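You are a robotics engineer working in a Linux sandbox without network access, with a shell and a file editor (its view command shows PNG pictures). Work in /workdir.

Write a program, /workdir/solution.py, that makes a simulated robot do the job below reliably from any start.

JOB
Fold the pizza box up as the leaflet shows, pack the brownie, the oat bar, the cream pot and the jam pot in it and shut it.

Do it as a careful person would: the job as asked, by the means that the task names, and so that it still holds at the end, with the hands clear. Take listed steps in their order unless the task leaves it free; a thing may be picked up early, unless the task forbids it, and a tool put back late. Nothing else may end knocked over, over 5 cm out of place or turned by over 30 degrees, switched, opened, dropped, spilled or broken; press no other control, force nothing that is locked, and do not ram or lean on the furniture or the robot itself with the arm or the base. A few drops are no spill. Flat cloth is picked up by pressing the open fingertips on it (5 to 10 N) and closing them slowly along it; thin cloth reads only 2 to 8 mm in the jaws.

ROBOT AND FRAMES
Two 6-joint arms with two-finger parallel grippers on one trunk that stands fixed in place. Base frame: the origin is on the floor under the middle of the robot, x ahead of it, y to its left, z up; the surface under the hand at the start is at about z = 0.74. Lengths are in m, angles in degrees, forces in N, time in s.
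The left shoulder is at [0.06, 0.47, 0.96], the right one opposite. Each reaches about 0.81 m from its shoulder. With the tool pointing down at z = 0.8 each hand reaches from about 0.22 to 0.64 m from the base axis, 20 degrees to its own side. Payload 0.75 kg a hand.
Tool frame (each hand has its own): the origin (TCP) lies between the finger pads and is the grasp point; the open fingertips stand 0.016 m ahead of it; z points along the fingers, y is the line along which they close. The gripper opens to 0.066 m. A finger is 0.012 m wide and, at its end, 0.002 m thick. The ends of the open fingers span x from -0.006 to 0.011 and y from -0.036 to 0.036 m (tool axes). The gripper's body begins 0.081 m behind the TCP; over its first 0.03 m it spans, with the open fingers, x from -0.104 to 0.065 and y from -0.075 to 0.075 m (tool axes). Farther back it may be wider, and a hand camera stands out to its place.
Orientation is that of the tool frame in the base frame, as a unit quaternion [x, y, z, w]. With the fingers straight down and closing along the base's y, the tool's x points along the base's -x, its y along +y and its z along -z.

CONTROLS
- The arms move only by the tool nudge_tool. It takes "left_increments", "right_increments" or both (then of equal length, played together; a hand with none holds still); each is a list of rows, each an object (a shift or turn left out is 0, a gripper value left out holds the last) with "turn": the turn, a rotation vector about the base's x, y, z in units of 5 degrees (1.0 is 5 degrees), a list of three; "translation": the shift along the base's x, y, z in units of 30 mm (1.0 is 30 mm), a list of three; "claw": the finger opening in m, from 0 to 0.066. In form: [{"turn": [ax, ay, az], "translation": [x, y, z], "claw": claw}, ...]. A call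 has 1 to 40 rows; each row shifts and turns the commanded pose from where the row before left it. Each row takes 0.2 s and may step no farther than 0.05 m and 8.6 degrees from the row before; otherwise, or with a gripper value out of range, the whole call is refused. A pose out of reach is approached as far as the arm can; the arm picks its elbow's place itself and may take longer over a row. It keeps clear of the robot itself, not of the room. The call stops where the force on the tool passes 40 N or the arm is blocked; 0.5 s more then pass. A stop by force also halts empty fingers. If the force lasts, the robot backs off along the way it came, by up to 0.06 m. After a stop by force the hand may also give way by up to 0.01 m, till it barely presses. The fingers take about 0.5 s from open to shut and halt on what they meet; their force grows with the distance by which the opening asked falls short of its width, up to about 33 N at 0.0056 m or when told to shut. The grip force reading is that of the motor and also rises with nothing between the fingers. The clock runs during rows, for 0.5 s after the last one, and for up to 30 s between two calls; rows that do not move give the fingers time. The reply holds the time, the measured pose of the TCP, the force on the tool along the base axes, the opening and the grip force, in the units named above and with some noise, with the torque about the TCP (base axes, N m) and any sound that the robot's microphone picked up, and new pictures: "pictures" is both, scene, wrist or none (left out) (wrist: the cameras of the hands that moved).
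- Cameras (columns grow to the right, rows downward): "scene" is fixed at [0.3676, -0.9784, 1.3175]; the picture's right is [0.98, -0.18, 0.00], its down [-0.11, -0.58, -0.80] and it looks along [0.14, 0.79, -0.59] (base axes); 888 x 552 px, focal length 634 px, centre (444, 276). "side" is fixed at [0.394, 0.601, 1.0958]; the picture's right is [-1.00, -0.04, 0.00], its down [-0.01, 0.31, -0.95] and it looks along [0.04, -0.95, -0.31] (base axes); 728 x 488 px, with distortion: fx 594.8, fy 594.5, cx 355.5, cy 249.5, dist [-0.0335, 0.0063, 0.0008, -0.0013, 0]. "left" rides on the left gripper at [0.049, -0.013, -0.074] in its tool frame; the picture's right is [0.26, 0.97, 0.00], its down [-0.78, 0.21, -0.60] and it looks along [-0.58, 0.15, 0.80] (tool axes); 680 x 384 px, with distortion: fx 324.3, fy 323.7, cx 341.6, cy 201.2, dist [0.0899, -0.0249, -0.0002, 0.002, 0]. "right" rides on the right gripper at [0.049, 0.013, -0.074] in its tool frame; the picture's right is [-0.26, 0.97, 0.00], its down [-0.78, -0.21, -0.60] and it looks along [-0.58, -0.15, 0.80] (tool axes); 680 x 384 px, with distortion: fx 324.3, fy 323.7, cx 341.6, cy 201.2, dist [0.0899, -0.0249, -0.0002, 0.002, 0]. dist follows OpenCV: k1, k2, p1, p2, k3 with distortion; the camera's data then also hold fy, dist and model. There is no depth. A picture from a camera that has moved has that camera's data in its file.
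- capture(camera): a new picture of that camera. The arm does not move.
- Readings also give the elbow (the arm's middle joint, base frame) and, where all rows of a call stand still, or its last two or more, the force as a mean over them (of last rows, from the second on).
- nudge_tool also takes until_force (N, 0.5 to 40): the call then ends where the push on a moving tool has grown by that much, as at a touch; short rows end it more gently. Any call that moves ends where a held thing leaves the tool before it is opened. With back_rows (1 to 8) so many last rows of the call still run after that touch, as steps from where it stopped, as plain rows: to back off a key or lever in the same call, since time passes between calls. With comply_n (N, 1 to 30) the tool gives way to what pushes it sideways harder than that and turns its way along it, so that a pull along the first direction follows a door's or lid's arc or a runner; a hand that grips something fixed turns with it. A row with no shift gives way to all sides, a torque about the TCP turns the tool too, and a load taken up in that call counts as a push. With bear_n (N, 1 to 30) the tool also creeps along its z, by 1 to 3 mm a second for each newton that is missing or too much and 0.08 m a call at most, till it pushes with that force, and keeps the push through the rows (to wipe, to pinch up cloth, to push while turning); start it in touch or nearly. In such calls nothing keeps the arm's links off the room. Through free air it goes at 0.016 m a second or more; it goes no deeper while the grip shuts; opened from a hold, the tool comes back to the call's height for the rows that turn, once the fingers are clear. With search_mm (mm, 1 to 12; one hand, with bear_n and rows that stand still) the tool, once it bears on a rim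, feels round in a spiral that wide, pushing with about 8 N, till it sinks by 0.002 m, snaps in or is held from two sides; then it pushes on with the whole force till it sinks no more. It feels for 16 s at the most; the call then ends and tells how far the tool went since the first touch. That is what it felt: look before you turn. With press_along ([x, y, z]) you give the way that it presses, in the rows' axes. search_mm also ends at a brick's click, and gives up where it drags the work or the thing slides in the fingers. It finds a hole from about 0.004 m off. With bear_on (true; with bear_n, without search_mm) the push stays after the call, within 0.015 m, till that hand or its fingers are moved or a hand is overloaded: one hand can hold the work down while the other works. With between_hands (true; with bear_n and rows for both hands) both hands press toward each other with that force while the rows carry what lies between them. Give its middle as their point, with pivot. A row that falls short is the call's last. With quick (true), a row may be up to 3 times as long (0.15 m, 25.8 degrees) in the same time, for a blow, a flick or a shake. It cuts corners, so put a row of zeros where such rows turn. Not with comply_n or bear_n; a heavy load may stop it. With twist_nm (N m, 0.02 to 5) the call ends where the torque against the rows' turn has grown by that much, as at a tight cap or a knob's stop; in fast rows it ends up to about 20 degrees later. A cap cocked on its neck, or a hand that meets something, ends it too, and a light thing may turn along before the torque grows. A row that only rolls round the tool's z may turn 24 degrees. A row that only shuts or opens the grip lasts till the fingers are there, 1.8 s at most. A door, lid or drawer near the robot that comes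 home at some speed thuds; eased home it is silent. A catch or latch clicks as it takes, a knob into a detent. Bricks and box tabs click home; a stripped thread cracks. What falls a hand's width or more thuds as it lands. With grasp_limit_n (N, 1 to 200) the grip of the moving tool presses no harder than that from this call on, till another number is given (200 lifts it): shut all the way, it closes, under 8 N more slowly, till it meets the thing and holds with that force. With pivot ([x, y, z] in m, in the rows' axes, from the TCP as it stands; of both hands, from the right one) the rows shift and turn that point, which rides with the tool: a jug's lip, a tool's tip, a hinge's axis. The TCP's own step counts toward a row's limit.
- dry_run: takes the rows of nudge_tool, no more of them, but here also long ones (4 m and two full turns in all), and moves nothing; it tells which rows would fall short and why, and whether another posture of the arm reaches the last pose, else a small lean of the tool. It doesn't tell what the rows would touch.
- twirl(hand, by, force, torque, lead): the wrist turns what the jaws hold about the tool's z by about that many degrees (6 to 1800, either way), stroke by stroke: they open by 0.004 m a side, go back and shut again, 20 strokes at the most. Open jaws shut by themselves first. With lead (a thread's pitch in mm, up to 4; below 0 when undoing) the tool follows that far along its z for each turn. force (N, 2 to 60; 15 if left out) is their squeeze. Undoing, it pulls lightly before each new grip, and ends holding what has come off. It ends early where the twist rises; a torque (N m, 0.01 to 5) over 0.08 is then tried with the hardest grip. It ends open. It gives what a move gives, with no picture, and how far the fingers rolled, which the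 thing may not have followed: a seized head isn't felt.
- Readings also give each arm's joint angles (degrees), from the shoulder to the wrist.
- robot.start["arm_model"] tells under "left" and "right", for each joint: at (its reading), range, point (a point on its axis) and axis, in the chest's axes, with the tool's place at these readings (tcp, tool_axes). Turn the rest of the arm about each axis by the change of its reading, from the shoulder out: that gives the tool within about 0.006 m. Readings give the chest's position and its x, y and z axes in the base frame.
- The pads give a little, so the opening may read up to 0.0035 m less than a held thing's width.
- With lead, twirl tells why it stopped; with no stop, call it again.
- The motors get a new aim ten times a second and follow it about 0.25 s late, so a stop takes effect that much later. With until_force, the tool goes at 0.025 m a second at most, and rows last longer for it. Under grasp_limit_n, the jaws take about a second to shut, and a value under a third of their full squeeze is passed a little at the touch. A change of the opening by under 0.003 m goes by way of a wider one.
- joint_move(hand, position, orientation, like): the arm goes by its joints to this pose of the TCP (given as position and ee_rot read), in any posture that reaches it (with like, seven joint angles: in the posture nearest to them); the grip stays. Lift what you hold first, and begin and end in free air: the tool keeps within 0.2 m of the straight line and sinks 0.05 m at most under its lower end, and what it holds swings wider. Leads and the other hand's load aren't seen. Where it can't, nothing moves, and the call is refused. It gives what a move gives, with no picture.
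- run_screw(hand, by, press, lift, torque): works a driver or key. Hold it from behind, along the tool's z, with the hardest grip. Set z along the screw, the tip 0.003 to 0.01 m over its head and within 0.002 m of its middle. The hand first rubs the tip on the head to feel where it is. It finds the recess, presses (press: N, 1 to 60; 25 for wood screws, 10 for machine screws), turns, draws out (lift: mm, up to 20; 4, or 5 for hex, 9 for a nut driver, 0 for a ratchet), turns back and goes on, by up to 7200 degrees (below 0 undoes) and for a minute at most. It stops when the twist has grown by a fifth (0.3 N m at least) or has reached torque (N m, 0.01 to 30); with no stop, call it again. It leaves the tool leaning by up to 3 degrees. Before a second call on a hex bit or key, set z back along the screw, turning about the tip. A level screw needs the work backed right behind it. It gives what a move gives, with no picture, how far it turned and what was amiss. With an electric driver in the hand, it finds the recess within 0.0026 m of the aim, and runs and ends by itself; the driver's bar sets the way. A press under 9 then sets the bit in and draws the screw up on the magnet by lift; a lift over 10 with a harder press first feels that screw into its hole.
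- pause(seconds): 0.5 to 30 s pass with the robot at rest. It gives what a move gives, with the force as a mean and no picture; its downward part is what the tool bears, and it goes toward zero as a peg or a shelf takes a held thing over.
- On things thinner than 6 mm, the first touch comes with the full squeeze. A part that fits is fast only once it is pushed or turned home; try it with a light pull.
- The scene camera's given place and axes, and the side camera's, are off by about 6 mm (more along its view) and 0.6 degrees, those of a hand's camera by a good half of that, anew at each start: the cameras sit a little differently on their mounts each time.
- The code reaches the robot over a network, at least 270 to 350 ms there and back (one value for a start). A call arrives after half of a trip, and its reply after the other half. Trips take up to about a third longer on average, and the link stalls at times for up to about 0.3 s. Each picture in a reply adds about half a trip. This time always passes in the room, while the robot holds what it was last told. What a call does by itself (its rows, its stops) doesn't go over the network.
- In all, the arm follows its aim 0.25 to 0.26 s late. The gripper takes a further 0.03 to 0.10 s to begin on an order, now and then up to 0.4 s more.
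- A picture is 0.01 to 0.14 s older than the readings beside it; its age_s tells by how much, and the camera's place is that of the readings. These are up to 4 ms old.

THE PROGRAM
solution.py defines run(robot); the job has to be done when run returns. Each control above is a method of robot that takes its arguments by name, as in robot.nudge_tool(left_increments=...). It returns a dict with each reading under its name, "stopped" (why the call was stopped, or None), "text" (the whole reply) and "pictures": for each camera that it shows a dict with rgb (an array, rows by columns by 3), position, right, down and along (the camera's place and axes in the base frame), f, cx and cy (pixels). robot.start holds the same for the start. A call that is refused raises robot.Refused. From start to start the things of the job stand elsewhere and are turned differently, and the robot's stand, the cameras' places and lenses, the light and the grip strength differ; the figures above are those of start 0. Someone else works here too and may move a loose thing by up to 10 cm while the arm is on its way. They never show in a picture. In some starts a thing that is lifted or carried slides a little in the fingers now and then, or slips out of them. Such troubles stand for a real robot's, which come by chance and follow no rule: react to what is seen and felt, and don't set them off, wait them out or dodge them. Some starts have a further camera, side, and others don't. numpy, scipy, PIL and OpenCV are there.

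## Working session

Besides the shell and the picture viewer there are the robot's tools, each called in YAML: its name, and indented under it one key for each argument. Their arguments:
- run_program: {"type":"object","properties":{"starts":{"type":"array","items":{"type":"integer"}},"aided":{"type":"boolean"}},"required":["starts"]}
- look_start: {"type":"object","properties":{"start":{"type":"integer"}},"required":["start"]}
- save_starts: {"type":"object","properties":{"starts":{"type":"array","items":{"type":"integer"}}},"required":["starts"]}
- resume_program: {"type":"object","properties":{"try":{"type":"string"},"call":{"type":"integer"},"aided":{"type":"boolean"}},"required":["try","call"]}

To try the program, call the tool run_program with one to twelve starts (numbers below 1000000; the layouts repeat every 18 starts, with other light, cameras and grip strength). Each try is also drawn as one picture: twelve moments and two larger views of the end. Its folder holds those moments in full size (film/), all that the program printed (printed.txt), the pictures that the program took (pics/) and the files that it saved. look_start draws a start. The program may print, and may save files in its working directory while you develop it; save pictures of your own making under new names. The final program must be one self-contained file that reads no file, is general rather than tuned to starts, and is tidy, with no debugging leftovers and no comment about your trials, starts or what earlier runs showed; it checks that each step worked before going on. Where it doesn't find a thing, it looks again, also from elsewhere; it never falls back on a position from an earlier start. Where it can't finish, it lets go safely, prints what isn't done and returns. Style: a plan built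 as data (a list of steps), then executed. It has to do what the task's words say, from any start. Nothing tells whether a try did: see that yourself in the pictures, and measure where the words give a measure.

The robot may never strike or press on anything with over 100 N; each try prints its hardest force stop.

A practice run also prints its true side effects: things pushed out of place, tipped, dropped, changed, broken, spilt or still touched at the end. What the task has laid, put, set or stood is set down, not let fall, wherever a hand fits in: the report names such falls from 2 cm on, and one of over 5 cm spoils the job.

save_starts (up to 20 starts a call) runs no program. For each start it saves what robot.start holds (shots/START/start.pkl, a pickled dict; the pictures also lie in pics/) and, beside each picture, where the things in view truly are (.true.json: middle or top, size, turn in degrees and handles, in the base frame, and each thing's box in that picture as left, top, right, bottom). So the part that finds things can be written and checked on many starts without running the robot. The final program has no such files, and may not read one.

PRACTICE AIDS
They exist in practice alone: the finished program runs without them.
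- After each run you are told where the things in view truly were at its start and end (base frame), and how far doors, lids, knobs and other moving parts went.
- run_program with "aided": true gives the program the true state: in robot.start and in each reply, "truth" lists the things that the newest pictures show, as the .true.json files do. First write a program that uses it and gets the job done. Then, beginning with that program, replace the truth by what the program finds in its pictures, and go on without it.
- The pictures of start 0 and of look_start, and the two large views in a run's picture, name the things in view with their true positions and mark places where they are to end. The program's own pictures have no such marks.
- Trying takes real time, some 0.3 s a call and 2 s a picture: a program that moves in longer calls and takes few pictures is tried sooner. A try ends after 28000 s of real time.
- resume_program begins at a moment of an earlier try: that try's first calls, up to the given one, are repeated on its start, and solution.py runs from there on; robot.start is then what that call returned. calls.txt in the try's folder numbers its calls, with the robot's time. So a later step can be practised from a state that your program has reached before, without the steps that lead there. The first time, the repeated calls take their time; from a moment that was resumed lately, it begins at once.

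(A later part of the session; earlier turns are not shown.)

```bash
cd /workdir/dev; cat src/m5_fold.py
```

```text
FRONT = 'front wall', 'wall top', 'inner wall'
SIDES = 'right side', 'left side'
# For each flap: its length from the crease, where along the crease the hand takes it, and how far the hand may lean.
FLAPS = {'right side': (43.3, 0, 42), 'left side': (43.3, 0, 42), 'wall top': (47.7, 0, 42), 'front wall': (44.6, 0, 42),
         'right lid wing': (35.8, 236, 39), 'left lid wing': (35.8, -236, 39), 'lid flap': (33.4, 0, 39)}


def wrench(force, lever, torque=0):
    return np.r_[force, np.cross(lever, force) + torque]


def in_steps(openings):
    """These openings, ending at the last one, with no change of under 3 mm."""
    steps = [openings[-1]]
    for opening in openings[-2::-1]:
        steps.append(opening if opening - steps[-1] > 3.2 else steps[-1])
    return steps[::-1]


class Section:
    """A cut across a crease, for the right hand to work in: u runs outward from the crease, v up from the table.
    The inner fingertip is the pin that holds the card down; the hand's lean is toward it."""

    def __init__(self, job, name):
        self.job, self.arm, self.name = job, job.right, name
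        self.length, self.along, self.most = FLAPS[name]
        self.side = self.arm.easier(self.trial)

    def trial(self, side):
        self.side = side
        return [self.pose((-10, 4), lean, 50) for lean in (0, self.most)]

    @property
    def frame(self):
        panel = PANELS[self.name]
        R = np.array([panel.out, np.cross(Z, panel.out), Z]).T
        return self.job.sight.box @ Pose(panel.crease * [1, 1, 0] + self.along * R[:, 1], R)

    def pose(self, pin, lean, opening):
        R = turn(-Y, lean)
        return self.frame @ Pose(vec(pin[0], 0, pin[1]) + R[:, 0] * opening / 2, R @ down(90 * self.side))

    def astride(self, angle, radius):
        """The pose with the fingers either side of the flap, reaching to that radius."""
        R = turn(-Y, angle - 90)
        return self.frame @ Pose(2.5 * Z + R[:, 2] * radius, R @ down(90 * self.side))

    def push(self, pose, at, press, inward=0, moment=0):
        frame = self.frame
        return wrench(frame.R @ vec(-inward, 0, -press), frame([at[0], 0, at[1]]) - pose.p, -moment * frame.R[:, 1])

    def tips(self):
        """Where the inner and the outer fingertip are."""
        now = self.frame.inv() @ self.arm.pose
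        half = now.R[:, 1] * np.sign(now.R[0, 1]) * self.arm.width / 2
        return (now.p - half)[::2], (now.p + half)[::2]

    def outer_face(self, angle, radius):
        c, s = np.cos(np.radians(angle)), np.sin(np.radians(angle))
        return np.multiply.outer(radius, [c, s]) + CARD / 2 * vec(s, 1 - c)

    def opening(self, angle, inside, lean):
        """The opening at which the outer finger touches the flap."""
        c, s = np.cos(np.radians(lean)), np.sin(np.radians(lean))
        points = self.outer_face(angle, np.linspace(0, self.length, 60)) - [-inside, CARD]
        depth = points @ [-s, c]
        return (points @ [c, s] - 0.087 * depth)[depth >= min(0, depth.max())].max()

    def descend(self, pose, wide=0):
        out = wide * self.frame.R[:, 0]
        self.arm.move(pose + (62 + 1.6 * wide) * Z + out, pose + 30 * Z + out, pose + 13 * Z, step=15)
        self.arm.settle(pose + 6 * Z, tries=2)
        self.arm.move(pose + 0.5 * Z, step=4, free=False)

    def bear(self, pin, lean, opening, press, inward=0, at=None, **options):
        pose = self.pose(pin, lean, opening)
        return self.arm.move(pose, push=self.push(pose, at or pin, press, inward), free=False, **options)


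def prise(cut, inside):
    """Get the outer fingertip below the edge of a flap that lies flat: lift the edge a little by friction, let go,
    and use the gap that the crease leaves. Returns the pin's place and the lean with both fingertips down."""
    arm, pin = cut.arm, (-inside, CARD)
    cut.descend(cut.pose((-inside, 5), -4.3, OPEN))
    cut.bear((-inside, 5), -4.3, OPEN, 16, at=(OPEN - inside, 0), wait=2)
    table = cut.tips()[1][1]
    cut.bear(pin, -0.7, OPEN, 22, wait=1)
    card = cut.tips()[0][1]
    pin, opening = (-inside, card), inside + cut.length - 2.5
    level = -np.degrees((card - table) / opening)
    cut.bear(pin, level, OPEN, 24, wait=2)
    cut.bear(pin, level, opening, 24, claw=opening - 14, wait=5, grasp_limit_n=8)
    opening = arm.width
    wide = min(OPEN, opening + 4)
    cut.bear(pin, level + 3.2 * cut.length / opening, opening, 24)
    cut.bear(pin, level + 3.2 * cut.length / opening, wide, 24, claw=wide, wait=2)
    cut.bear(pin, level, wide, 24, wait=1)
    return pin, level, opening


def bite(cut, inside, start, end):
    """Fold a flap from one angle to another with one hand: the pin holds the card, the outer finger takes
    the flap's edge, and the hand leans and shuts so as to follow it."""
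    job, arm = cut.job, cut.arm
    most = min(cut.most, np.degrees(np.arcsin(min(1, 23 / inside))))
    while most > 15 and arm.solve(cut.pose((-inside - 8, 0), most, 20))[1] > 1:
        most -= 2
    press, inward = (24, 5) if start < 45 else (21, 3)
    if start == 0 and cut.name != 'front wall':
        pin, level, opening = prise(cut, inside)
    else:
        pin, level, opening = (-inside, 3.4), -2 if start < 12 else -0.5, cut.opening(start, inside, 0) - 1
        cut.descend(cut.pose(pin, level, OPEN), 9 if start < 30 and cut.name == 'front wall' else 0)
        cut.bear(pin, level, OPEN, press, wait=2)
    if start < 25:
        cut.bear(pin, level, opening, press, inward, claw=opening - 13, wait=3, grasp_limit_n=11)
        if start < 12 and cut.name != 'front wall':
            inside = arm.width + 2 - cut.length
    angles = np.linspace(start, end, int((end - start) / 5) + 2)[1:]
    rising = np.minimum(most, level + 0.96 * cut.length / (cut.length + min(inside, 18)) * (angles - start))
    flat = [np.degrees(np.arctan2(*(cut.outer_face(angle, cut.length - 11) - pin)[::-1])) for angle in angles]
    leans = np.where(angles > 135, np.minimum(rising, flat), rising)
    openings = np.array([cut.opening(angle, inside, lean) - 1 for angle, lean in zip(angles, leans)])
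    short = np.maximum(np.interp(rising, [8, 25], [7, 0.5 if start >= 12 else 7]), np.interp(angles, [90, 115, 150, 165], [0, 2.5, 2.5, 0]))
    claws = np.array(in_steps([arm.claw, *(openings - short)])[1:])
    for part, grip in ((rising <= 10, 10), ((rising > 10) & (rising <= 24), 7), ((rising > 24) & (rising < most), 4), (rising >= most, 7)):
        if part.any():
            path, lean = [cut.pose(pin, *stage) for stage in zip(leans[part], openings[part])], leans[part][-1]
            reply = arm.move(*path, claw=claws[part], push=cut.push(path[-1], pin, press, inward, 100 + 3 * lean), free=False, grasp_limit_n=grip, wait=2 * part[-1])
            if reply['stopped']:
                break
    else:
        job.call('pause', seconds=8 if end > 90 else 2)
    if lean < most and end > 135:
        lean = most
        arm.move(cut.pose(pin, lean, arm.width), push=cut.push(arm.goal, pin, press), free=False, spin=4)
    wide = min(OPEN, max(arm.width + 12, cut.opening(0.62 * (end - 13.5), inside, lean) + 8))
    openings = np.linspace(arm.width, wide, max(2, int((wide - arm.width) / 5)) + 1)[1:]
    path = [arm.goal] * 3 + [cut.pose(pin, lean, opening) for opening in openings]
    arm.move(*path, claw=[arm.claw] * 3 + [*openings], push=cut.push(arm.goal, pin, 13), free=False, grasp_limit_n=5)
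    arm.move(arm.goal, arm.goal + 3 * Z, arm.goal + 45 * turn(-cut.frame.R[:, 1], lean / 2) @ Z, cut.pose((-25, 85), 0, OPEN), claw=[wide] * 3 + [OPEN], grasp_limit_n=200)


def see_bent(job, name, start, end, others):
    """See where a crease has come to rest after being bent from start to end; others are the ranges of creases that moved with it."""
    rest = max(start, 0.62 * (end - 13.5) + 3)
    job.sight.doubt(folds={name: (rest, 1)})
    job.look({name: (start - 6, rest + 17), **others}, 10)
    if start > 0 and job.sight.angles[name] < start - 2:
        job.look({name: (-2, start + 6)}, 2)


def fold(job, name, least, most):
    """Fold a flap, over to most at the farthest, till it stays at least so far up by itself."""
    sight = job.sight
    for attempt in range(10):
        if sight.angles[name] >= least - 2 * max(0, attempt - 4):
            return
        if name == 'front wall' and sight.angles[name] < 12:
            fold(job, 'wall top', 50, 113)
        keep_station(job)
        cut = Section(job, name)
        job.hover(lambda: cut.pose((-25, 85), 0, OPEN))
        start = sight.angles[name] * (sight.angles[name] > 9)
        u, v = cut.outer_face(start, cut.length)
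        inside = 4.5 if name == 'front wall' and start < 12 else min(22 if start < 12 else 46, 60.5 - u + 0.087 * v)
        rolled = start + 42 * (1 + min(inside, 18) / cut.length) + 4
        end = min(most, rolled if rolled < 80 else 130 if inside < 30 else 180)
        bite(cut, inside, start, end)
        if name in SIDES and end > 100:
            sight.doubt(folds={ear: (-9, 4) for ear in NAMES if PANELS[ear].parent == name})
        if name == 'wall top':
            sight.doubt(folds={'inner wall': (2, 2)})
        see_bent(job, name, start, end, {'wall top': (0, 72), **dict.fromkeys(SIDES, (70, 90))} if name == 'front wall' else {})
    raise Trouble(f'the {name} does not stay up')


def swing_ear(job, name, start, end):
    """Turn an ear about its upright crease: the pin stands where the ear is to go, and the outer finger brings it there."""
    sight, arm = job.sight, job.right
    inward, back = -X * (1 if 'right' in name else -1), Y * (1 if 'front' in name else -1)
    hinge = -86.5 * inward - 88 * back
    top = hinge - 40 * np.cos(np.radians(sight.angles[PANELS[name].parent])) * inward

    def way(angle):
        return np.sin(np.radians(angle)) * inward - np.cos(np.radians(angle)) * back

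    tilt, radius, beyond = (30, 42, 7) if end > 135 else (0, 36, 10)
    pin = hinge + radius * way(end + beyond) + (4 + tilt / 15) * Z
    angles, grips = np.linspace(start, end, 15), []
    for angle in angles:
        face = way(angle - 90)
        touch = top + (hinge - top) * min(1, max(0, (angle - 70) / 67)) + (radius - 6 + 6 * max(0, angle) / end) * way(angle) + 1.5 * face + pin * Z
        touch = touch + face * (12 - tilt / 5) * abs(np.cross(unit(touch - pin), face)[2]) * min(1, (end - angle) / 30)
        span = np.linalg.norm(touch - pin)
        grips.append((unit(touch - pin), np.clip(span - 3.5 * min(1, span / 20), 3, OPEN)))
    ways, claws = [grip[0] for grip in grips], np.array(in_steps([grip[1] for grip in grips]))
    first = unit(ways[0] + 0.25 * (claws[0] > 50 and not tilt) * way(start - 90))

    def pose(line, opening, side):
        R = turn(np.cross(line, Z), 4) @ turn(line, tilt * np.cross(back, inward)[2])
        return sight.box @ Pose(pin + R @ line * opening / 2, R @ down(np.degrees(np.arctan2(line[1], line[0])) + 90 * side))

    def press(at):
        return wrench(-12 * Z, sight.box(pin) - at.p)

    side = arm.easier(lambda s: [pose(ways[i], claws[i], s) for i in (0, 7, 14)])
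    job.hover(lambda: pose(first, OPEN, side) + 75 * Z)
    landing = pose(first, OPEN, side)
    arm.move(landing + 60 * Z, landing + 13 * Z, step=15)
    arm.settle(landing + 6 * Z, tries=2)
    arm.move(landing + 0.5 * Z, step=4, free=False)
    arm.move(landing, wait=2, push=press(landing), free=False)
    path = [pose(line, opening, side) for line, opening in zip(ways, claws)]
    arm.move(*path, claw=claws, push=press(path[-1]), free=False, wait=1, spin=5)
    job.call('pause', seconds=6 if end > 100 else 1)
    last = max(1, np.sum(angles < 0.62 * end - 12) - 1)
    arm.move(*path[last:-1][::-1], claw=claws[last:-1][::-1], push=press(path[last]), free=False, wait=1)
    arm.move(arm.goal + 3 * Z, push=np.zeros(6), free=False)
    arm.move(arm.goal + 65 * Z, arm.goal + 75 * Z, claw=[arm.claw, OPEN], step=15)


def fold_ear(job, name, least, most):
    """Turn an ear in, over to most at the farthest, till it stays at least so far in by itself."""
    wall = PANELS[name].parent
    for _ in range(5):
        start = job.sight.angles[name]
        if start >= least:
            return
        keep_station(job)
        end = 78 if start < 12 else 130 if start < 62 else most
        swing_ear(job, name, min(start, -22) if start < 12 else start - 6, end)
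        see_bent(job, name, start, end, {wall: np.clip(job.sight.angles[wall] + vec(-10, 9), 70, 91)})
    raise Trouble(f'the {name} does not stay in')


def set_station(job, x, y, yaw, within=28):
    """Choose where the box is to lie for the next creases to be in good reach; x counts from the table's edge."""
    job.station = vec(max(job.edge + x, 400), y, yaw, within)
    keep_station(job)


def make_room(job):
    """If the right side lies too near the robot or the table's edge for the hand, fold up the left side and draw the box away by that."""
    if job.sight.box([136, 0, 0])[0] < max(job.edge - 10, 240):
        fold(job, 'left side', 70, 156)
        set_station(job, 165, -275, 175)


def keep_station(job):
    """Slide the box by a side to its station, if it has strayed."""
    sight, arm = job.sight, job.right
    side = 'right side' if sight.angles['right side'] > 60 else 'left side'
    if job.station is None:
        return
    target = Pose([*job.station[:2], sight.box.p[2]], turn(Z, job.station[2]))
    for _ in range(4):
        if np.linalg.norm(target.p[:2] - sight.box.p[:2]) < job.station[3] and abs(wrap(sight['box'][3] - job.station[2])) < job.station[3] / 3.5:
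            return
        cut = Section(job, side)
        job.hover(lambda: cut.astride(90, 95))
        hold = cut.astride(sight.angles[side], 25)
        arm.move(hold + 40 * Z, hold, claw=30, step=10)
        arm.settle(hold)
        arm.move(arm.goal, claw=0, wait=3, free=False)
        arm.move(target @ sight.box.inv() @ hold, step=8, spin=3, free=False, wait=2)
        arm.move(arm.goal, claw=30, wait=3, free=False)
        sight.x[sight.index['box'][[0, 1, 3]]] = job.station[:3]
        arm.move(arm.goal + 40 * Z, cut.astride(90, 95), claw=[30, OPEN])
        job.look({side: sight.angles[side] + vec(-8, 8)}, 12)
    raise Trouble('the box does not slide along')


def straighten(job, name):
    """Set a side wall upright again after its ears have pushed it out."""
    sight, arm = job.sight, job.right
    if sight.angles[name] >= 85:
        return
    cut = Section(job, name)
    job.hover(lambda: cut.astride(90, 95))
    hold = cut.astride(sight.angles[name], 25)
    arm.move(hold + 40 * Z, hold, claw=30, step=10)
    arm.move(arm.goal, claw=0, wait=3, free=False)
    arm.move(cut.astride(96, 24), spin=3, free=False, wait=3)
    arm.move(cut.astride(89, 25), cut.astride(89, 25), claw=[0, 30], spin=3, wait=3, free=False)
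    arm.move(arm.goal + 40 * Z, cut.astride(90, 95), claw=[30, OPEN])
    job.look({name: (74, 96)})


def on_hook(wall, top, inner, radius):
    """A point on the inner wall's outer face, in the front wall's section."""
    return vec(0, CARD / 2) + 43.1 * polar(wall) + 7 * polar(wall + top) + radius * polar(wall + top + inner) + CARD / 2 * polar(wall + top + inner - 90)


def roll_over(cut):
    """Bring the inner wall over the ears with the inner finger, till the outer one can come down behind the front wall."""
    job, arm, opening = cut.job, cut.arm, 58
    start = wall, top, inner = [job.sight.angles[name] for name in FRONT]

    def behind(angles, clear=0):
        way = sum(angles)
        lean = np.interp(way, [150, 178, 189], [30, 0, -12])
        return cut.pose(on_hook(*angles, 40.7) - 9 * polar(max(way, 150)) + 2 * polar(lean) + clear * polar(60), lean, opening)

    job.hover(lambda: behind(start, 30), claw=opening)
    arm.move(behind(start, 30), behind(start, 8), step=12, claw=opening)
    arm.settle(behind(start, 4))
    for angles in [(wall + 1, top + 12, 9), (62, top + 16, 10), (70, 80, 11), (80, 80, 13), (88, 82, 15), (91, 82, 16)]:
        if sum(angles) > sum(start):
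            arm.move(behind(angles), step=4, wait=1)
    arm.move(cut.pose((-37, 41), -12, 51), cut.pose((-38, 40), -12, 44), claw=[51, 44], step=3, wait=1)


def roll_down(cut):
    """With the outer finger behind the front wall, lead the inner wall down past the ears in a light pinch."""
    press = 5
    for height, lean, opening in [(34, -9, 39), (26, -5, 34), (17, 0, 28), (5, 7, 26)]:
        for _ in range(5):
            cut.bear((2 - opening, height), lean, opening, press, claw=0, grasp_limit_n=6, step=3, wait=1)
            high = cut.tips()[0][1] - height
            press = np.clip(press + 0.7 * high, 0, 26)
            if high < 3:
                break


def pinch_home(cut):
    """Pinch the two walls together, rocking the hand till the inner one has scraped over the floor."""
    arm = cut.arm
    for lean, press, outward in [(7, -2, 0), (7, -2, 0), (18, -2, 0), (6, -2, 0), (18, -2, 0), (6, -2, 0), (-14, 10, 0), (-14, 22, 12), (-14, 22, 18), (7, -2, 0)]:
        pin = 2 - arm.width, max(6, -np.sin(np.radians(lean)) * arm.width)
        cut.bear(pin, lean, arm.width - 1, press, -outward, (2, 0) if lean < 0 else pin, claw=0, grasp_limit_n=200, spin=3, wait=4)
        if arm.width < 13 or arm.width > 31 and lean < 10:
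            break


def seat_tabs(cut):
    """Ease the pinch, so that the tabs can sink into their slots; stroke the two walls downward till both have clicked."""
    job, arm = cut.job, cut.arm
    for stroke in range(4):
        middle = np.mean(cut.tips(), 0)[0]
        cut.bear((middle - 4.5, 6), 0, 9, 14, grasp_limit_n=6, step=3, wait=6)
        arm.move(cut.pose((middle - 9, 7), 0, 18), claw=18, push=np.zeros(6), free=False, wait=4)
        if job.clicks >= 2 or stroke == 3:
            return
        arm.move(cut.pose((middle - 9, 27), 0, 18), step=6)
        arm.move(arm.goal, claw=0, free=False, wait=5, grasp_limit_n=12 + 6 * stroke)
        cut.bear((middle - 4.5, 14), 0, 9, 16 + 5 * stroke, step=3, wait=2)


def let_walls_go(cut):
    arm = cut.arm
    arm.move(arm.goal, claw=min(OPEN, arm.width + 11), wait=3, free=False, grasp_limit_n=200)
    arm.move(arm.goal + 75 * Z, cut.pose((-25, 105), 0, OPEN), claw=[arm.claw, OPEN], step=12)


def see_hook(job, top, inner):
    """See how the unlocked front walls stand, thought to be about so far bent."""
    job.sight.doubt(folds={'front wall': (50, 1), 'wall top': (top, 1), 'inner wall': (inner, 1), 'right front ear': (84, 2), 'left front ear': (84, 2)})
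    job.look({'front wall': (5, 75), 'wall top': (5, 75), 'inner wall': (-2, 70)}, 12)


def unroll(cut):
    """Open out walls that have sprung back into a hook, by pinching them from within and without."""
    job, arm = cut.job, cut.arm
    job.hover(lambda: cut.pose((-22, 105), 0, OPEN))
    arm.move(cut.pose((-22, 80), 0, OPEN), cut.pose((-22, 20), 0, OPEN), step=12)
    arm.move(cut.pose((-12, 20), 8, 25), claw=25, free=False, wait=3)
    arm.move(cut.pose((-1.5, 28), 0, 3), claw=0, free=False, step=5, wait=3)
    job.call('pause', seconds=10)
    arm.move(cut.pose((-12, 28), 0, 50), claw=50, free=False, step=4, wait=2)
    let_walls_go(cut)
    see_hook(job, 20, 28)


def lock_front(job):
    """Roll the front wall over the ears and lock its tabs in the floor. Left unlocked, it would lean out over the table."""
    sight = job.sight
    for _ in range(5):
        for side in SIDES:
            straighten(job, side)
        cut, job.clicks = Section(job, 'front wall'), 0
        roll_over(cut)
        roll_down(cut)
        pinch_home(cut)
        if 6 < cut.arm.width < 16:
            seat_tabs(cut)
        let_walls_go(cut)
        sight.doubt(folds={'front wall': (89.5, 0.5), 'wall top': (81, 1), 'inner wall': (99, 1), 'right front ear': (88, 2), 'left front ear': (88, 2)})
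        job.look(dict.fromkeys(SIDES, (80, 94)), 12)
        leaning = folded({**sight.angles, 'front wall': 55})['front wall'](np.mgrid[-70:71:7, -133:-120:3, 0:1].reshape(3, -1).T)
        if card_share(job, job.picture('right'), leaning) < 0.4:
            return
        see_hook(job, 55, 25)
        keep_station(job)
        fold(job, 'front wall', 40, 93)
        if sight.angles['wall top'] + sight.angles['inner wall'] > 70:
            unroll(Section(job, 'front wall'))
        keep_station(job)
    raise Trouble('the tabs do not stay in their slots')
```

```bash
cd /workdir/dev; cat src/m6_lid.py src/m8_plan.py src/dev.py
```

```text
# The left hand's opening while it straddles the crease between the lid and its flap.
SPAN = 28


def lid_pose(rise):
    """The lid's pose in the box frame, with its plane so far up from lying open: first the back wall turns, then the lid on it."""
    return folded({**dict.fromkeys(NAMES, 0), 'back wall': min(rise, 90), 'lid': max(0, rise - 90)})['lid']


def poke(job, y, z, opening=0):
    """The pose with the left hand's lower fingertip here, coming down from in front of the box; more steeply when open."""
    tilt = 35 if opening else 45
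    return job.sight.box @ Pose([10, *(vec(y, z) + opening / 2 * polar(tilt))], turn(X, tilt) @ down(0))


def face_front(job):
    """Bring the left hand in front of the box, and see where the box lies from there."""
    job.left.travel(poke(job, -130, 110), claw=OPEN)
    job.sight.doubt(2, 0.5)
    job.sight.update(job.picture('left'))


def hold_front(job):
    """Press on the front wall with the left hand, to keep the box down and in its place."""
    arm = job.left
    job.right.park()
    calibrate(job, arm)
    face_front(job)
    arm.move(poke(job, -101, 74), poke(job, -82.4, 53), claw=0, step=10)
    arm.settle(poke(job, -82.4, 51))
    arm.move(poke(job, -82.4, 44.6), push=wrench(-13 * Z, 0 * Z), wait=2, free=False)
    job.sight.doubt(folds={'wall top': (90, 3), 'inner wall': (89, 3)})


def let_go(job):
    arm = job.left
    arm.move(arm.goal + 4 * Z, push=np.zeros(6), free=False, wait=1)
    arm.move(arm.goal + 20 * Z, poke(job, -150, 130), step=15)
    arm.park()


def lift_lid(job):
    """Lift the lid by its left wing, far enough for it to stay clear of the table."""
    sight, arm = job.sight, job.right

    def grip(rise):
        return sight.box @ Pose(lid_pose(rise)(vec(-80, 255, 20)), turn(X, min(0.4 * rise, 25)) @ down(-90))

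    for _ in range(3):
        start = max(0, sight.angles['back wall'])
        job.hover(lambda: grip(start) + 80 * Z)
        arm.move(grip(start) + 35 * Z, grip(start), claw=30, step=12)
        arm.settle(grip(start))
        arm.move(arm.goal, claw=0, wait=5, free=False, grasp_limit_n=10)
        arm.move(*map(grip, np.arange(start + 3, 73, 3)), free=False, wait=10)
        arm.move(*map(grip, range(69, 29, -3)), free=False, wait=2)
        arm.move(arm.goal, claw=30, wait=3, free=False, grasp_limit_n=200)
        arm.move(arm.goal + 60 * Z, arm.goal + 100 * Z, claw=[30, OPEN])
        sight.doubt(folds={'lid': (0, 4), 'left lid wing': (92, 4)})
        job.look({'back wall': (0, 50)}, 3)
        if sight.angles['back wall'] + sight.angles['lid'] > 12:
            return
    raise Trouble('the lid does not come up')


def behind_lid(job, rise, out=0):
    """The pose with the right fingertips on the lid's outside, near its far edge."""
    tilt = np.interp(rise, [90, 160], [45, 25])
    corner = 4.8 * abs(np.sin(np.radians(180 - rise - tilt)))
    return job.sight.box @ Pose(lid_pose(rise)(vec(0, np.interp(rise, [120, 160], [285, 255]) + out, -corner)), turn(X, -tilt) @ down(-90))


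def push_lid(job, start, end, **options):
    job.right.move(*(behind_lid(job, rise) for rise in np.linspace(start, end, int(abs(end - start) / 3) + 2)[1:]), **options)


def swing_lid(job, end, **options):
    """Get behind the lid with the right hand and push it over."""
    start = np.clip(job.sight.angles['back wall'] + job.sight.angles['lid'] - 16, 8, 90)
    job.right.travel(behind_lid(job, start, 65), claw=44, height=1020)
    job.right.move(behind_lid(job, start), step=15)
    push_lid(job, start, end, **options)


def raise_lid(job):
    """Fold the back wall up against the ears, and let the lid come back to where it stands open by itself."""
    swing_lid(job, 125, wait=10)
    push_lid(job, 125, 50)
    job.right.move(behind_lid(job, 50, 70))
    job.sight.doubt(folds={'back wall': (40, 1), 'lid': (12, 4), 'right back ear': (88, 3), 'left back ear': (88, 3)})
    job.overlook()
    job.look({'back wall': (20, 70)}, 3)


def tuck_flap(job):
    """Bring the lid down with the right hand and take it over with the left, one fingertip on the lid and one on its flap.
    Then, with the right hand standing behind the box as a stop, lead the flap down behind the front wall."""
    sight, right, left = job.sight, job.right, job.left

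    def stop(back, z):
        return sight.box @ Pose([0, 105.4 + back, z], turn(X, -3) @ down(-90))

    face_front(job)
    left.move(poke(job, -126, 70), poke(job, -106, 33), poke(job, -97.5, 27), claw=0, step=12)
    left.settle(poke(job, -95.4, 27))
    swing_lid(job, 160)
    right.settle(behind_lid(job, 160))
    left.move(poke(job, -119, 44), poke(job, -129, 79), poke(job, -115, 105, SPAN), poke(job, -90, 98, SPAN), claw=[0, 0, SPAN, SPAN], step=12)
    left.settle(poke(job, -87, 95, SPAN))
    left.move(poke(job, -85, 84, SPAN), step=4)
    left.settle(poke(job, -85, 84, SPAN), tries=2)
    right.move(right.goal + 25 * Z, stop(30, 95), stop(20, 25), stop(16, 6), step=20)
    right.settle(stop(0, 4))
    right.move(stop(0, 0), push=wrench(-18 * Z, 0 * Z), free=False, wait=2)
    for y, z in [(-80, 77), (-78, 68), (-78, 58), (-79, 49.5), (-86, 49.5)]:
        left.move(poke(job, y, z, SPAN), step=5)
        left.settle(poke(job, y, z, SPAN))
    right.move(right.goal + 3 * Z, push=np.zeros(6), free=False)
    right.move(stop(15, 20), stop(70, 50), stop(90, 130))


def flap_is_in(job):
    """Whether the lid is down and the front wall's top shows as a bright strip before the flap."""
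    sight, picture = job.sight, job.picture('left')
    if card_share(job, picture, lid_pose(173)(np.mgrid[-70:71:7, 150:300:7, 0:1].reshape(3, -1).T)) < 0.7:
        return False
    pixels = picture.project((sight.eye(picture).inv() @ sight.box)(np.moveaxis(np.mgrid[-60:61:3, -98:-80, 46:47], 0, -1)[:, :, 0]))
    level = (picture.blue * (1 - 0.5 * picture.wood))[picture.at(pixels[picture.shows(pixels).all(1)])].sum(0) + 1
    return (level[:-3] / level[3:]).max() > 1.35


def leave_lid(job):
    job.left.move(poke(job, -100, 62, SPAN), poke(job, -135, 100, SPAN), poke(job, -150, 130), claw=[SPAN, SPAN, OPEN], step=15)
    job.left.park()


def press_lid(job):
    """Press the lid home with the right hand, while the left one goes."""
    right = job.right
    right.travel(behind_lid(job, 160) + 20 * Z, claw=44)
    right.move(behind_lid(job, 168), step=15)
    push_lid(job, 168, 178)
    right.settle(behind_lid(job, 178))
    if job.left.claw < OPEN:
        leave_lid(job)
    push_lid(job, 178, 181)
    right.settle(behind_lid(job, 181))
    right.move(right.goal + 10 * Z, right.goal + 60 * Z, step=10)


def see_lid(job):
    """How far over the lid lies with the hands off it: 180 is shut. While a snack shows, it has sprung open."""
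    sight = job.sight
    job.overlook()
    picture = job.picture('right')
    if any(spot(sight, picture, snack, snack.pose, 30)[0] > LIKELY for snack in job.snacks.values()):
        sight.doubt(folds={'back wall': (50, 1), 'lid': (52, 6), 'lid flap': (68, 8)})
        job.look({'back wall': (30, 80)}, 12)
    else:
        sight.doubt(folds={'back wall': (87.5, 1.5), 'lid': (92, 1), 'lid flap': (87, 3)})
        job.look({'lid': (40, 94)}, 8)
    return sight.angles['back wall'] + sight.angles['lid']


def shut_lid(job):
    """Tuck the flap in and press the lid home, till it stays shut with both hands away."""
    rise = 0
    for _ in range(5):
        if rise < 168:
            tuck_flap(job)
        if rise >= 168 or flap_is_in(job):
            press_lid(job)
        else:
            leave_lid(job)
        rise = see_lid(job)
        if rise > 174:
            job.right.park()
            return
    raise Trouble('the lid does not stay shut')


PLAN = [
    (survey,),
    (make_room,),
    (fold, 'right side', 85, 156),
    (set_station, 105, -275, 170),
    (fold, 'left side', 83, 156),
    (fold_ear, 'right front ear', 62, 125),
    (fold_ear, 'left front ear', 62, 125),
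    (fold_ear, 'right back ear', 84, 152),
    (fold_ear, 'left back ear', 84, 152),
    (fold, 'wall top', 55, 113),
    (fold, 'front wall', 52, 93),
    (lock_front,),
    (set_station, 95, -350, 198),
    (fold, 'right lid wing', 85, 158),
    (fold, 'left lid wing', 85, 158),
    (fold, 'lid flap', 62, 118),
    (set_station, 75, -205, 187, 14),
    (hold_front,),
    (lift_lid,),
    (raise_lid,),
    (let_go,),
    (pack, 'brownie'),
    (pack, 'oat bar'),
    (pack, 'jam pot'),
    (pack, 'cream pot'),
    (check_packing,),
    (shut_lid,)]


import pickle, time, os, traceback
np.set_printoptions(precision=1, suppress=True, linewidth=220)
SH={'right side':'RS','left side':'LS','right front ear':'RFE','left front ear':'LFE','right back ear':'RBE','left back ear':'LBE','front wall':'FW','wall top':'WT','inner wall':'IW','back wall':'BW','right lid wing':'RW','left lid wing':'LW','lid flap':'LF'}
class Dev:
    log=[]; n=0; states={}; th={}; new={}; job=None; tag=''; loud=False; cut=None; show=(); split=0
Dev.say=print; Dev.last=['','']
def print(*a):
    t=' '.join(map(str,a)); Dev.last.append(t); open('dev.txt','a').write(t+'\n')
def _call(self, control, **kw):
    rep=Dev.call0(self,control,**kw); Dev.n+=1; Dev.job=self
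    keep={k:v for k,v in rep.items() if k!='pictures'}
    if rep.get('pictures'): keep['pictures']={c:{**d,'rgb':cv2.imencode('.jpg',np.asarray(d['rgb']),[1,96,cv2.IMWRITE_JPEG_SAMPLING_FACTOR,cv2.IMWRITE_JPEG_SAMPLING_FACTOR_444])[1]} for c,d in rep['pictures'].items()}
    Dev.log.append((Dev.tag,keep,(control,kw,(self.sight.x.copy(),self.sight.P.copy()) if rep.get('pictures') else None),Dev.n))
    Dev.new={t['name']:t for t in rep.get('truth',[])} if rep.get('pictures') else {}; Dev.th.update(Dev.new)
    return rep
Dev.call0=Cell.call; Cell.call=_call
def truth(name): return Dev.th.get('pizza box '+name,{}).get('now',np.nan)
def _send(self,rows,free,**kw):
    loud=Dev.loud==3 or (Dev.loud and not free and (Dev.loud==2 or 'grasp_limit_n' in kw))
    if loud and Dev.split and len(rows)>Dev.split:
        for i in range(0,len(rows),Dev.split):
            rep=_send(self,rows[i:i+Dev.split],free,**kw)
            if rep['stopped']: break
        return rep
    if loud: kw.setdefault('pictures','wrist')
    goal=self.goal; rep=Dev.send0(self,rows,free,**kw)
    extra=' | '.join(l for l in rep['text'].split('\n') if not l.startswith(('left','right','clock','chest','stopped','stops so','picture','truth')) and l.strip())[:150]
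    if 'out of reach' in rep['text']: print('  SHORT',Dev.n,Dev.tag,[v for k,v in rep.items() if 'out of reach' in k])
    if loud or rep["stopped"] or 'sound' in rep['text']:
        if Dev.cut and self.name=='right':
            a,b=Dev.cut.tips(); where=f"in{a} out{b} F={(self.reading('wrist_force')@Dev.cut.frame.R).round()} slid={self.job.sight.box.inv()(np.array(Dev.th['pizza box']['centre'])*1000)@PANELS[Dev.cut.name].out:.0f} q4={self.q[3]:.0f},{self.q[4]:.0f}"
        else:
            B=self.job.sight.box; now=self.pose; where=f"p={B.inv()(now.p)} d={(now.p-goal.p)@B.R} dr={rotvec(now.R@goal.R.T)@B.R} F={(self.reading('wrist_force')@B.R).round()}"
        print(Dev.n,Dev.tag,self.name[0],where,f"w={self.width:.1f} g={self.reading('finger_force'):.0f}",(rep['stopped'] or '')[:80],extra,(' '.join(f'{SH.get(n,n)}={truth(n)}' for n in Dev.show) if Dev.show else tstr()) if rep.get('pictures') else '')
    return rep
Dev.send0=Arm.send; Arm.send=_send
def _sec(self,job,name):
    Dev.sec0(self,job,name); Dev.cut=self
Dev.sec0=Section.__init__; Section.__init__=_sec
def _look(self,ranges=None,shift=6):
    t=time.process_time(); n=Dev.n; Dev.look0(self,ranges,shift); S=self.sight
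    b=Dev.th.get('pizza box'); err=f"box={S['box'][[0,1,3]].round()}"+(f" e={S['box'][:2]-np.array(b['centre'][:2])*1000}" if b else '')
    bad=' '.join(f'{SH.get(k,k)}={S.angles[k]:.0f}/{truth(k):.0f}' for k in NAMES if k in (ranges or {}) or abs(S.angles[k]-truth(k))>4)
    if ranges or Dev.n>n+2 or bad: print('  see',Dev.n,Dev.tag,'RETRY'*(Dev.n>n+2),bad,err,'t=%.0f'%self.reply['clock'])
    mark(self,None)
Dev.look0=Job.look; Job.look=_look
def _spot(sight,picture,snack,near,span):
    score,pose=Dev.spot0(sight,picture,snack,near,span); t=Dev.th.get(snack.name); e=''
    if t and score>.2:
        c=1000*np.array(t['centre']); e=f"e={(pose.p-c)[:2]} eyaw={(rotvec(pose.R)[2]-t['yaw']+snack.symmetry/2)%snack.symmetry-snack.symmetry/2:.0f} z={c[2]:.0f} tilt={t['tilt']} inbox={sight.box.inv()(pose.p)[:2].round()}"
    print('  spot',Dev.n,Dev.tag,picture.camera[0],snack.name,span,'%.2f'%score,pose.p.round(),e); return score,pose
Dev.spot0=spot; spot=_spot
def _carry(job,arm,snack,take,leave,clear):
    print('  carry',Dev.n,arm.name,snack.name,'tilt %.0f'%np.degrees(np.arccos(-take.R[2,2])),'room %.0f'%room(job,snack,take),'t=%.0f'%job.reply['clock']); Dev.carry0(job,arm,snack,take,leave,clear)
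Dev.carry0=carry; carry=_carry
def _share(job,picture,points):
    v=Dev.share0(job,picture,points); print('  share',Dev.n,Dev.tag,'%.2f'%v,tstr()); return v
Dev.share0=card_share; card_share=_share
def tstr():
    out=' '.join(f"{SH.get(n[10:],n[10:])}={t['now']:.0f}" for n,t in sorted(Dev.th.items()) if 'now' in t and abs(t['now'])>.5)
    if 'pizza box' in Dev.th:
        b=Dev.th['pizza box']; out+=f" box={np.array(b['centre'])*1000} {b['yaw']} tilt={b['tilt']}"
    return out
def tag(t): Dev.tag=t
def snap(job,cam='scene'): return job.picture(cam)
def mark(job,name=''):
    S=job.sight
    Dev.states[Dev.n]=dict(x=S.x.copy(),P=S.P.copy(),reply={k:v for k,v in job.reply.items() if k!='pictures'},th=dict(Dev.th),
        extra={k:v for k,v in vars(job).items() if k not in('robot','reply','sight','left','right','snacks') and not callable(v)},
        snacks={k:v.pose and (v.pose.p,v.pose.R) for k,v in job.snacks.items()},
        arms={a.name:dict(slack=a.slack,claw=a.claw,q_goal=a.q_goal,load=a.load,goal=(a.goal.p,a.goal.R),aim=(a.aim.p,a.aim.R)) for a in(job.left,job.right)})
    if name is not None: print('MARK',Dev.n,name,'t=%.0f'%job.reply['clock'])
def restore(robot,run,n):
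    import glob
    d=[f for f in sorted(glob.glob(f'/workdir/runs/{run}*/states.pkl'))][0]; Dev.states=pickle.load(open(d,'rb')); st=Dev.states[n]; Dev.states={k:v for k,v in Dev.states.items() if k<=n}
    class R:
        start={**st['reply'],**robot.start}
        def __getattr__(s,k): return getattr(robot,k)
    job=Job(R()); job.sight.x,job.sight.P=st['x'],st['P']; Dev.n=n; Dev.th=st['th']; vars(job).update(st['extra']); job.snacks=snacks()
    for k,v in st.get('snacks',{}).items(): job.snacks[k].pose=v and Pose(*v)
    for a in(job.left,job.right):
        v=dict(st['arms'][a.name]); v['claw_sent']=v['claw']; v['goal']=Pose(*v['goal']); v['aim']=Pose(*v['aim']); vars(a).update(v)
    return job
def steps(job,plan,loud=()):
    for f,*args in plan:
        Dev.loud=3*(f.__name__ in loud)
        tag(' '.join([f.__name__[:5]]+[SH.get(a,a) for a in args[:1] if isinstance(a,str)])); Dev.cut=None; f(job,*args); mark(job,Dev.tag)
def run(robot):
    try: main(robot)
    except Trouble as e: print('TROUBLE',Dev.n,Dev.tag,e)
    except Exception: print('CRASH',Dev.n,Dev.tag,traceback.format_exc()[-900:])
    finally:
        snap(Dev.job)
        print('END',tstr()); os.rename('dev.txt','dev.log') if os.path.exists('dev.txt') else 0; Dev.say(Dev.last[-2][:250],Dev.last[-1][:200],sep='\n')
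        Dev.log.append(('start',dict(robot.start),None,-1))
        pickle.dump(Dev.log,open('log.pkl','wb')); pickle.dump(Dev.states,open('states.pkl','wb'))
```

```bash
cd /workdir/dev; cat src/m7_a_snack.py src/m7_pack.py
```

```text
def dark_brown(light, red, yellow):
    return ramp(light, -0.3, -0.6) * ramp(yellow, 0, -0.12) * np.interp(cv2.blur(red - 0.7 * yellow, (3, 3)), [0, 0.07, 0.3, 0.4], [0, 1, 1, 0])


def orange(light, red, yellow):
    return ramp(cv2.morphologyEx(yellow, cv2.MORPH_CLOSE, np.ones((7, 7))), 0.09, 0.2) * ramp(red, -0.08, 0)


def bright_red(light, red, yellow):
    return cv2.morphologyEx(ramp(red - 0.7 * yellow, 0.22, 0.42), cv2.MORPH_CLOSE, np.ones((9, 9)))


def printed_white(light, red, yellow):
    ground = cv2.morphologyEx(light, cv2.MORPH_CLOSE, np.ones((7, 7)))
    white = ramp(cv2.dilate(yellow, np.ones((5, 5))), -0.08, -0.2) * ramp(red - 0.7 * yellow, 0.2, 0.1) * ramp(ground, -0.5, -0.25)
    bluer = cv2.medianBlur(np.uint8(np.clip(128 + 80 * (red + yellow), 0, 255)), 13) / 80 - 1.6 - (red + yellow)
    return np.minimum(1, 12 * cv2.blur(np.float32(white * ramp(ground - light, 0.03, 0.12) * ramp(bluer, 0.02, 0.08)), (13, 13)))


class Snack:
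    """A thing to pack: its size and colour, the turn that leaves it looking the same, and its spot in the box (x, y, azimuth)."""

    def __init__(self, name, size, colour, symmetry, spot):
        self.name, self.size, self.colour, self.symmetry, self.spot = name, vec(*size), colour, symmetry, spot
        self.round, self.pose = symmetry < 90, None

    def rim(self, yaw):
        if self.round:
            return self.size[0] / 2 * polar(np.arange(0, 360, 10)).T
        return (np.array([(1, 1), (-1, 1), (-1, -1), (1, -1)]) * self.size[:2] / 2) @ turn(Z, yaw)[:2, :2].T

    def stencils(self, yaw, foot):
        """Weights for the colour in and round its outline, and for the edges along its top, with its foot seen so far off."""
        def filled(points):
            mask = np.zeros((131, 131), np.uint8)
            cv2.fillConvexPoly(mask, cv2.convexHull(np.int32(np.round(16 * (points + 65)))), 255, cv2.LINE_AA, 4)
            return np.float32(mask) / 255

        top = filled(self.rim(yaw))
        body = top if self.round else filled(np.vstack([self.rim(yaw), self.rim(yaw) + foot]))
        ring = cv2.dilate(body, np.ones((17, 17))) - body
        slope = slope_of(cv2.GaussianBlur(top, (0, 0), 0.8))
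        return body / body.sum() - 0.7 * ring / ring.sum(), slope ** 2 / np.sum(np.abs(slope) ** 2)


def snacks():
    return {snack.name: snack for snack in [
        Snack('brownie', (52, 52, 24), dark_brown, 90, (-27, 41, 90)), Snack('oat bar', (75, 40, 20), orange, 180, (-30, -33, 90)),
        Snack('jam pot', (45, 45, 21), bright_red, 30, (32, -42, 90)), Snack('cream pot', (45, 45, 21), printed_white, 30, (42, 29, 0))]}


def slope_of(level):
    return (cv2.Sobel(level, cv2.CV_32F, 1, 0) + 1j * cv2.Sobel(level, cv2.CV_32F, 0, 1)) / 8


def match(sight, picture, snack, near, span, turns):
    """The score and the pose of the best fit of a snack standing within span of a pose, in a view laid out from above at 1 mm a pixel."""
    eye, centre = sight.eye(picture), near.p + snack.size[2] * Z
    ys, xs = np.mgrid[-span - 65:span + 66, -span - 65:span + 66]
    pixels = picture.project(eye.inv()(centre + np.dstack([xs, ys, 0 * xs])))
    seen = np.float32(picture.shows(pixels))
    shades = cv2.split(cv2.remap(against_wood(picture.rgb), np.float32(pixels), None, cv2.INTER_LINEAR))
    colour = snack.colour(*shades) * seen
    slopes = [weight * slope_of(shade) for weight, shade in zip((1, 2, 2), shades)]
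    edges = seen * sum(slope ** 2 for slope in slopes) / (sum(np.abs(slope) ** 2 for slope in slopes) + 0.02 ** 2)
    foot = (eye.p - centre)[:2] * snack.size[2] / (eye.p - near.p)[2]
    fits = []
    for yaw in rotvec(near.R)[2] + (vec(0) if snack.round else turns):
        area, rim = snack.stencils(yaw, foot)
        inside, along, across = (cv2.matchTemplate(np.float32(a), np.float32(b), cv2.TM_CCORR) for a, b in ((colour, area), (edges.real, rim.real), (edges.imag, rim.imag)))
        _, best, _, (u, v) = cv2.minMaxLoc(np.maximum(inside, 0) * (0.5 + np.maximum(along + across, 0)))
        fits.append((best, u - span, v - span, yaw))
    best, x, y, yaw = max(fits)
    return best, Pose(near.p + [x, y, 0], turn(Z, yaw))


def spot(sight, picture, snack, near, span):
    """How well, and where, a picture shows a snack standing within span of a pose."""
    sight.mask_fingers(picture)
    _, pose = match(sight, picture, snack, near, span, np.arange(0, snack.symmetry, 15) - snack.symmetry / 2)
    return match(sight, picture, snack, pose, 12, np.arange(-12, 13, 2))


TRAY = 5
LIKELY, SURE = 0.35, 0.55


def grip_at(place, azimuth, tilt):
    """The pose that holds a snack standing at this place, with the hand leaning toward its camera's side."""
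    return Pose(place + 7 * Z, turn(Z, azimuth) @ turn(Y, tilt) @ down(0))


def backed_off(grip):
    """The pose from which a hand's camera has what it is to grip in full view."""
    return grip @ Pose(-75 * Z)


def in_box(job, snack):
    return np.abs(job.sight.box.inv()(snack.pose.p)[:2]).max() < 70


def opening_for(job, snack):
    return min(OPEN, snack.size[1] + 10) if in_box(job, snack) else OPEN


def room(job, snack, grip):
    """How far the open fingers would stay from the other snacks and from the box's walls."""
    def fingers(height):
        return grip([(0, side * (opening_for(job, snack) / 2 + 2 + 0.5 * height), -height) for side in (1, -1)])

    beyond = np.abs(job.sight.box.inv()(fingers(36))[:, :2]).max(1) - 88
    gaps = [(np.abs(other.pose.inv()(fingers(15))) - other.size / 2)[:, :2].max(1) for other in job.snacks.values() if other.pose and other is not snack]
    return np.min([-beyond if in_box(job, snack) else beyond, *gaps])


def choose_grips(job, arm, snack, place, azimuths, tilts):
    """The most upright poses in which an arm can take a snack and set it down at a place."""
    def strain(pose):
        return abs(arm.solve(pose)[0][5])

    for tilt in tilts:
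        takes = [grip_at(snack.pose.p, rotvec(snack.pose.R)[2] + change, tilt) for change in range(0, 360, snack.symmetry)]
        leaves = [grip_at(place, azimuth, tilt) for azimuth in azimuths]
        takes, leaves = ([pose for pose in poses if all(map(arm.reaches, (pose, pose + 60 * Z, backed_off(pose))))] for poses in (takes, leaves))
        if takes and leaves:
            return min(takes, key=lambda pose: strain(pose) - 15 * min(8, room(job, snack, pose))), min(leaves, key=strain)
    return None


def relay(job):
    """A place on the table that both hands reach."""
    return vec(max(job.edge + 45, 320), -56, job.sight.box.p[2])


def next_move(job, snack):
    """The arm that takes a snack on, its two poses and how high it carries: the right into the box, or either to the relay."""
    box = job.sight.box
    grips = choose_grips(job, job.right, snack, box([*snack.spot[:2], CARD]), job.sight['box'][3] + snack.spot[2] + vec(0, 180), (0, 10))
    if grips:
        return job.right, *grips, 65
    for tilt in (0, 10, 20, 30, 40, 50):
        for arm, azimuths in ((job.left, (120, 90, 150)), (job.right, (240, 270, 210))):
            grips = choose_grips(job, arm, snack, relay(job), azimuths, [tilt])
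            if grips:
                return arm, *grips, 45
    raise Trouble(f'the {snack.name} is out of reach')


def search(job, snack):
    """Look for a snack from high up: over its last place, then all over the table. Notes the others that come into plain view."""
    sight, left, right = job.sight, job.left, job.right
    views = [(left, (360, 240)), (left, (360, 120)), (left, (440, 240)), (left, (480, 160)), (right, relay(job)[:2]), (right, sight.box.p[:2]),
             (left, (280, 200)), (left, (480, 280)), (left, (280, 120)), (left, (440, 120)), (left, (540, 0))]
    if snack.pose:
        views.insert(0, (left if snack.pose.p[1] > -20 else right, snack.pose.p[:2]))
    snack.pose, best = None, LIKELY
    for arm, place in views:
        point = vec(*place, sight.box.p[2] + TRAY)
        way = arm.chain.points[0] - point
        job.clear_way(arm)
        arm.travel(arm.facing(point, down(np.degrees(np.arctan2(way[1], way[0]))), 350, ABOVE_TIPS), claw=OPEN, height=950 * (arm is right))
        picture = job.picture(arm.name)
        for other in job.snacks.values():
            if other is snack or not other.pose:
                score, pose = spot(sight, picture, other, Pose(point), 260)
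                if other is snack and score > best:
                    snack.pose, best = pose, score
                elif score > SURE:
                    other.pose = pose
        if best > SURE:
            break
    if not snack.pose:
        raise Trouble(f'the {snack.name} is not to be seen')


def see(job, arm, snack):
    """Look for a snack about its last place from where a hand is. False if it had to be looked for from elsewhere."""
    score, pose = spot(job.sight, job.picture(arm.name), snack, snack.pose, 100)
    if score > LIKELY:
        snack.pose = pose
    else:
        search(job, snack)
    return score > LIKELY


def carry(job, arm, snack, take, leave, clear):
    """Pick a snack up and set it down; give up if a last look finds it moved, or as soon as it is not in the fingers."""
    def held():
        return snack.size[1] - 14 < arm.width < snack.size[1] + 5

    height = job.sight.box.p[2] + clear
    arm.move(take + 45 * Z, take + 30 * Z, claw=opening_for(job, snack), step=15)
    arm.settle(take + 30 * Z)
    _, found = spot(job.sight, job.picture(arm.name), snack, snack.pose, 50)
    if np.linalg.norm(found.p - snack.pose.p) > 7:
        arm.move(take + 45 * Z, backed_off(take), claw=[arm.claw, OPEN], step=15)
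        return
    arm.move(take, step=8)
    arm.settle(take, tries=2)
    arm.move(arm.goal, claw=0, free=False, wait=6, grasp_limit_n=4)
    over, floor = Pose([*leave.p[:2], height], leave.R), leave.p[2] - 7
    for stage in [lambda: arm.move(Pose([*take.p[:2], height], take.R), step=12), lambda: arm.travel(over, height=0), lambda: arm.settle(over, 2),
                  lambda: arm.move(leave + 10 * Z, step=10), lambda: arm.settle(leave + 8 * Z, tries=2),
                  lambda: arm.move(leave, step=3, wait=1), lambda: arm.settle(leave, tries=1)]:
        if not held():
            floor = job.sight.box.p[2] + TRAY
            break
        stage()
    snack.pose = Pose([*arm.pose.p[:2], floor], leave.R @ take.R.T @ snack.pose.R)
    arm.move(arm.goal, claw=min(OPEN, snack.size[1] + 9), free=False, wait=4, grasp_limit_n=200)
    arm.move(arm.goal + 35 * Z, backed_off(arm.goal), claw=[arm.claw, OPEN], step=15)


def packed(job, snack):
    """Whether a snack lies in its spot in the box, or elsewhere in it where the fingers do not get round it."""
    if not in_box(job, snack):
        return False
    astray = np.linalg.norm(job.sight.box.inv()(snack.pose.p)[:2] - snack.spot[:2])
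    return astray < 16 or room(job, snack, next_move(job, snack)[1]) < 0


def pack(job, name):
    """Put a snack in its spot in the box."""
    snack = job.snacks[name]
    if not snack.pose:
        search(job, snack)
    for _ in range(10):
        if packed(job, snack):
            return
        if next_move(job, snack)[0] is job.right:
            job.look_down()
        arm, take, leave, clear = next_move(job, snack)
        job.clear_way(arm)
        arm.travel(backed_off(take), claw=OPEN, height=880)
        before = snack.pose
        if see(job, arm, snack):
            change = before.inv() @ snack.pose
            if np.linalg.norm(change.p) < 20 and np.linalg.norm(rotvec(change.R)) < 15:
                carry(job, arm, snack, snack.pose @ before.inv() @ take, leave, clear)
                see(job, arm, snack)
    raise Trouble(f'the {name} does not get into the box')


def check_packing(job):
    """See that all the snacks are in the box, and pack again any that is not."""
    for name, snack in job.snacks.items():
        job.look_down()
        see(job, job.right, snack)
        pack(job, name)
```

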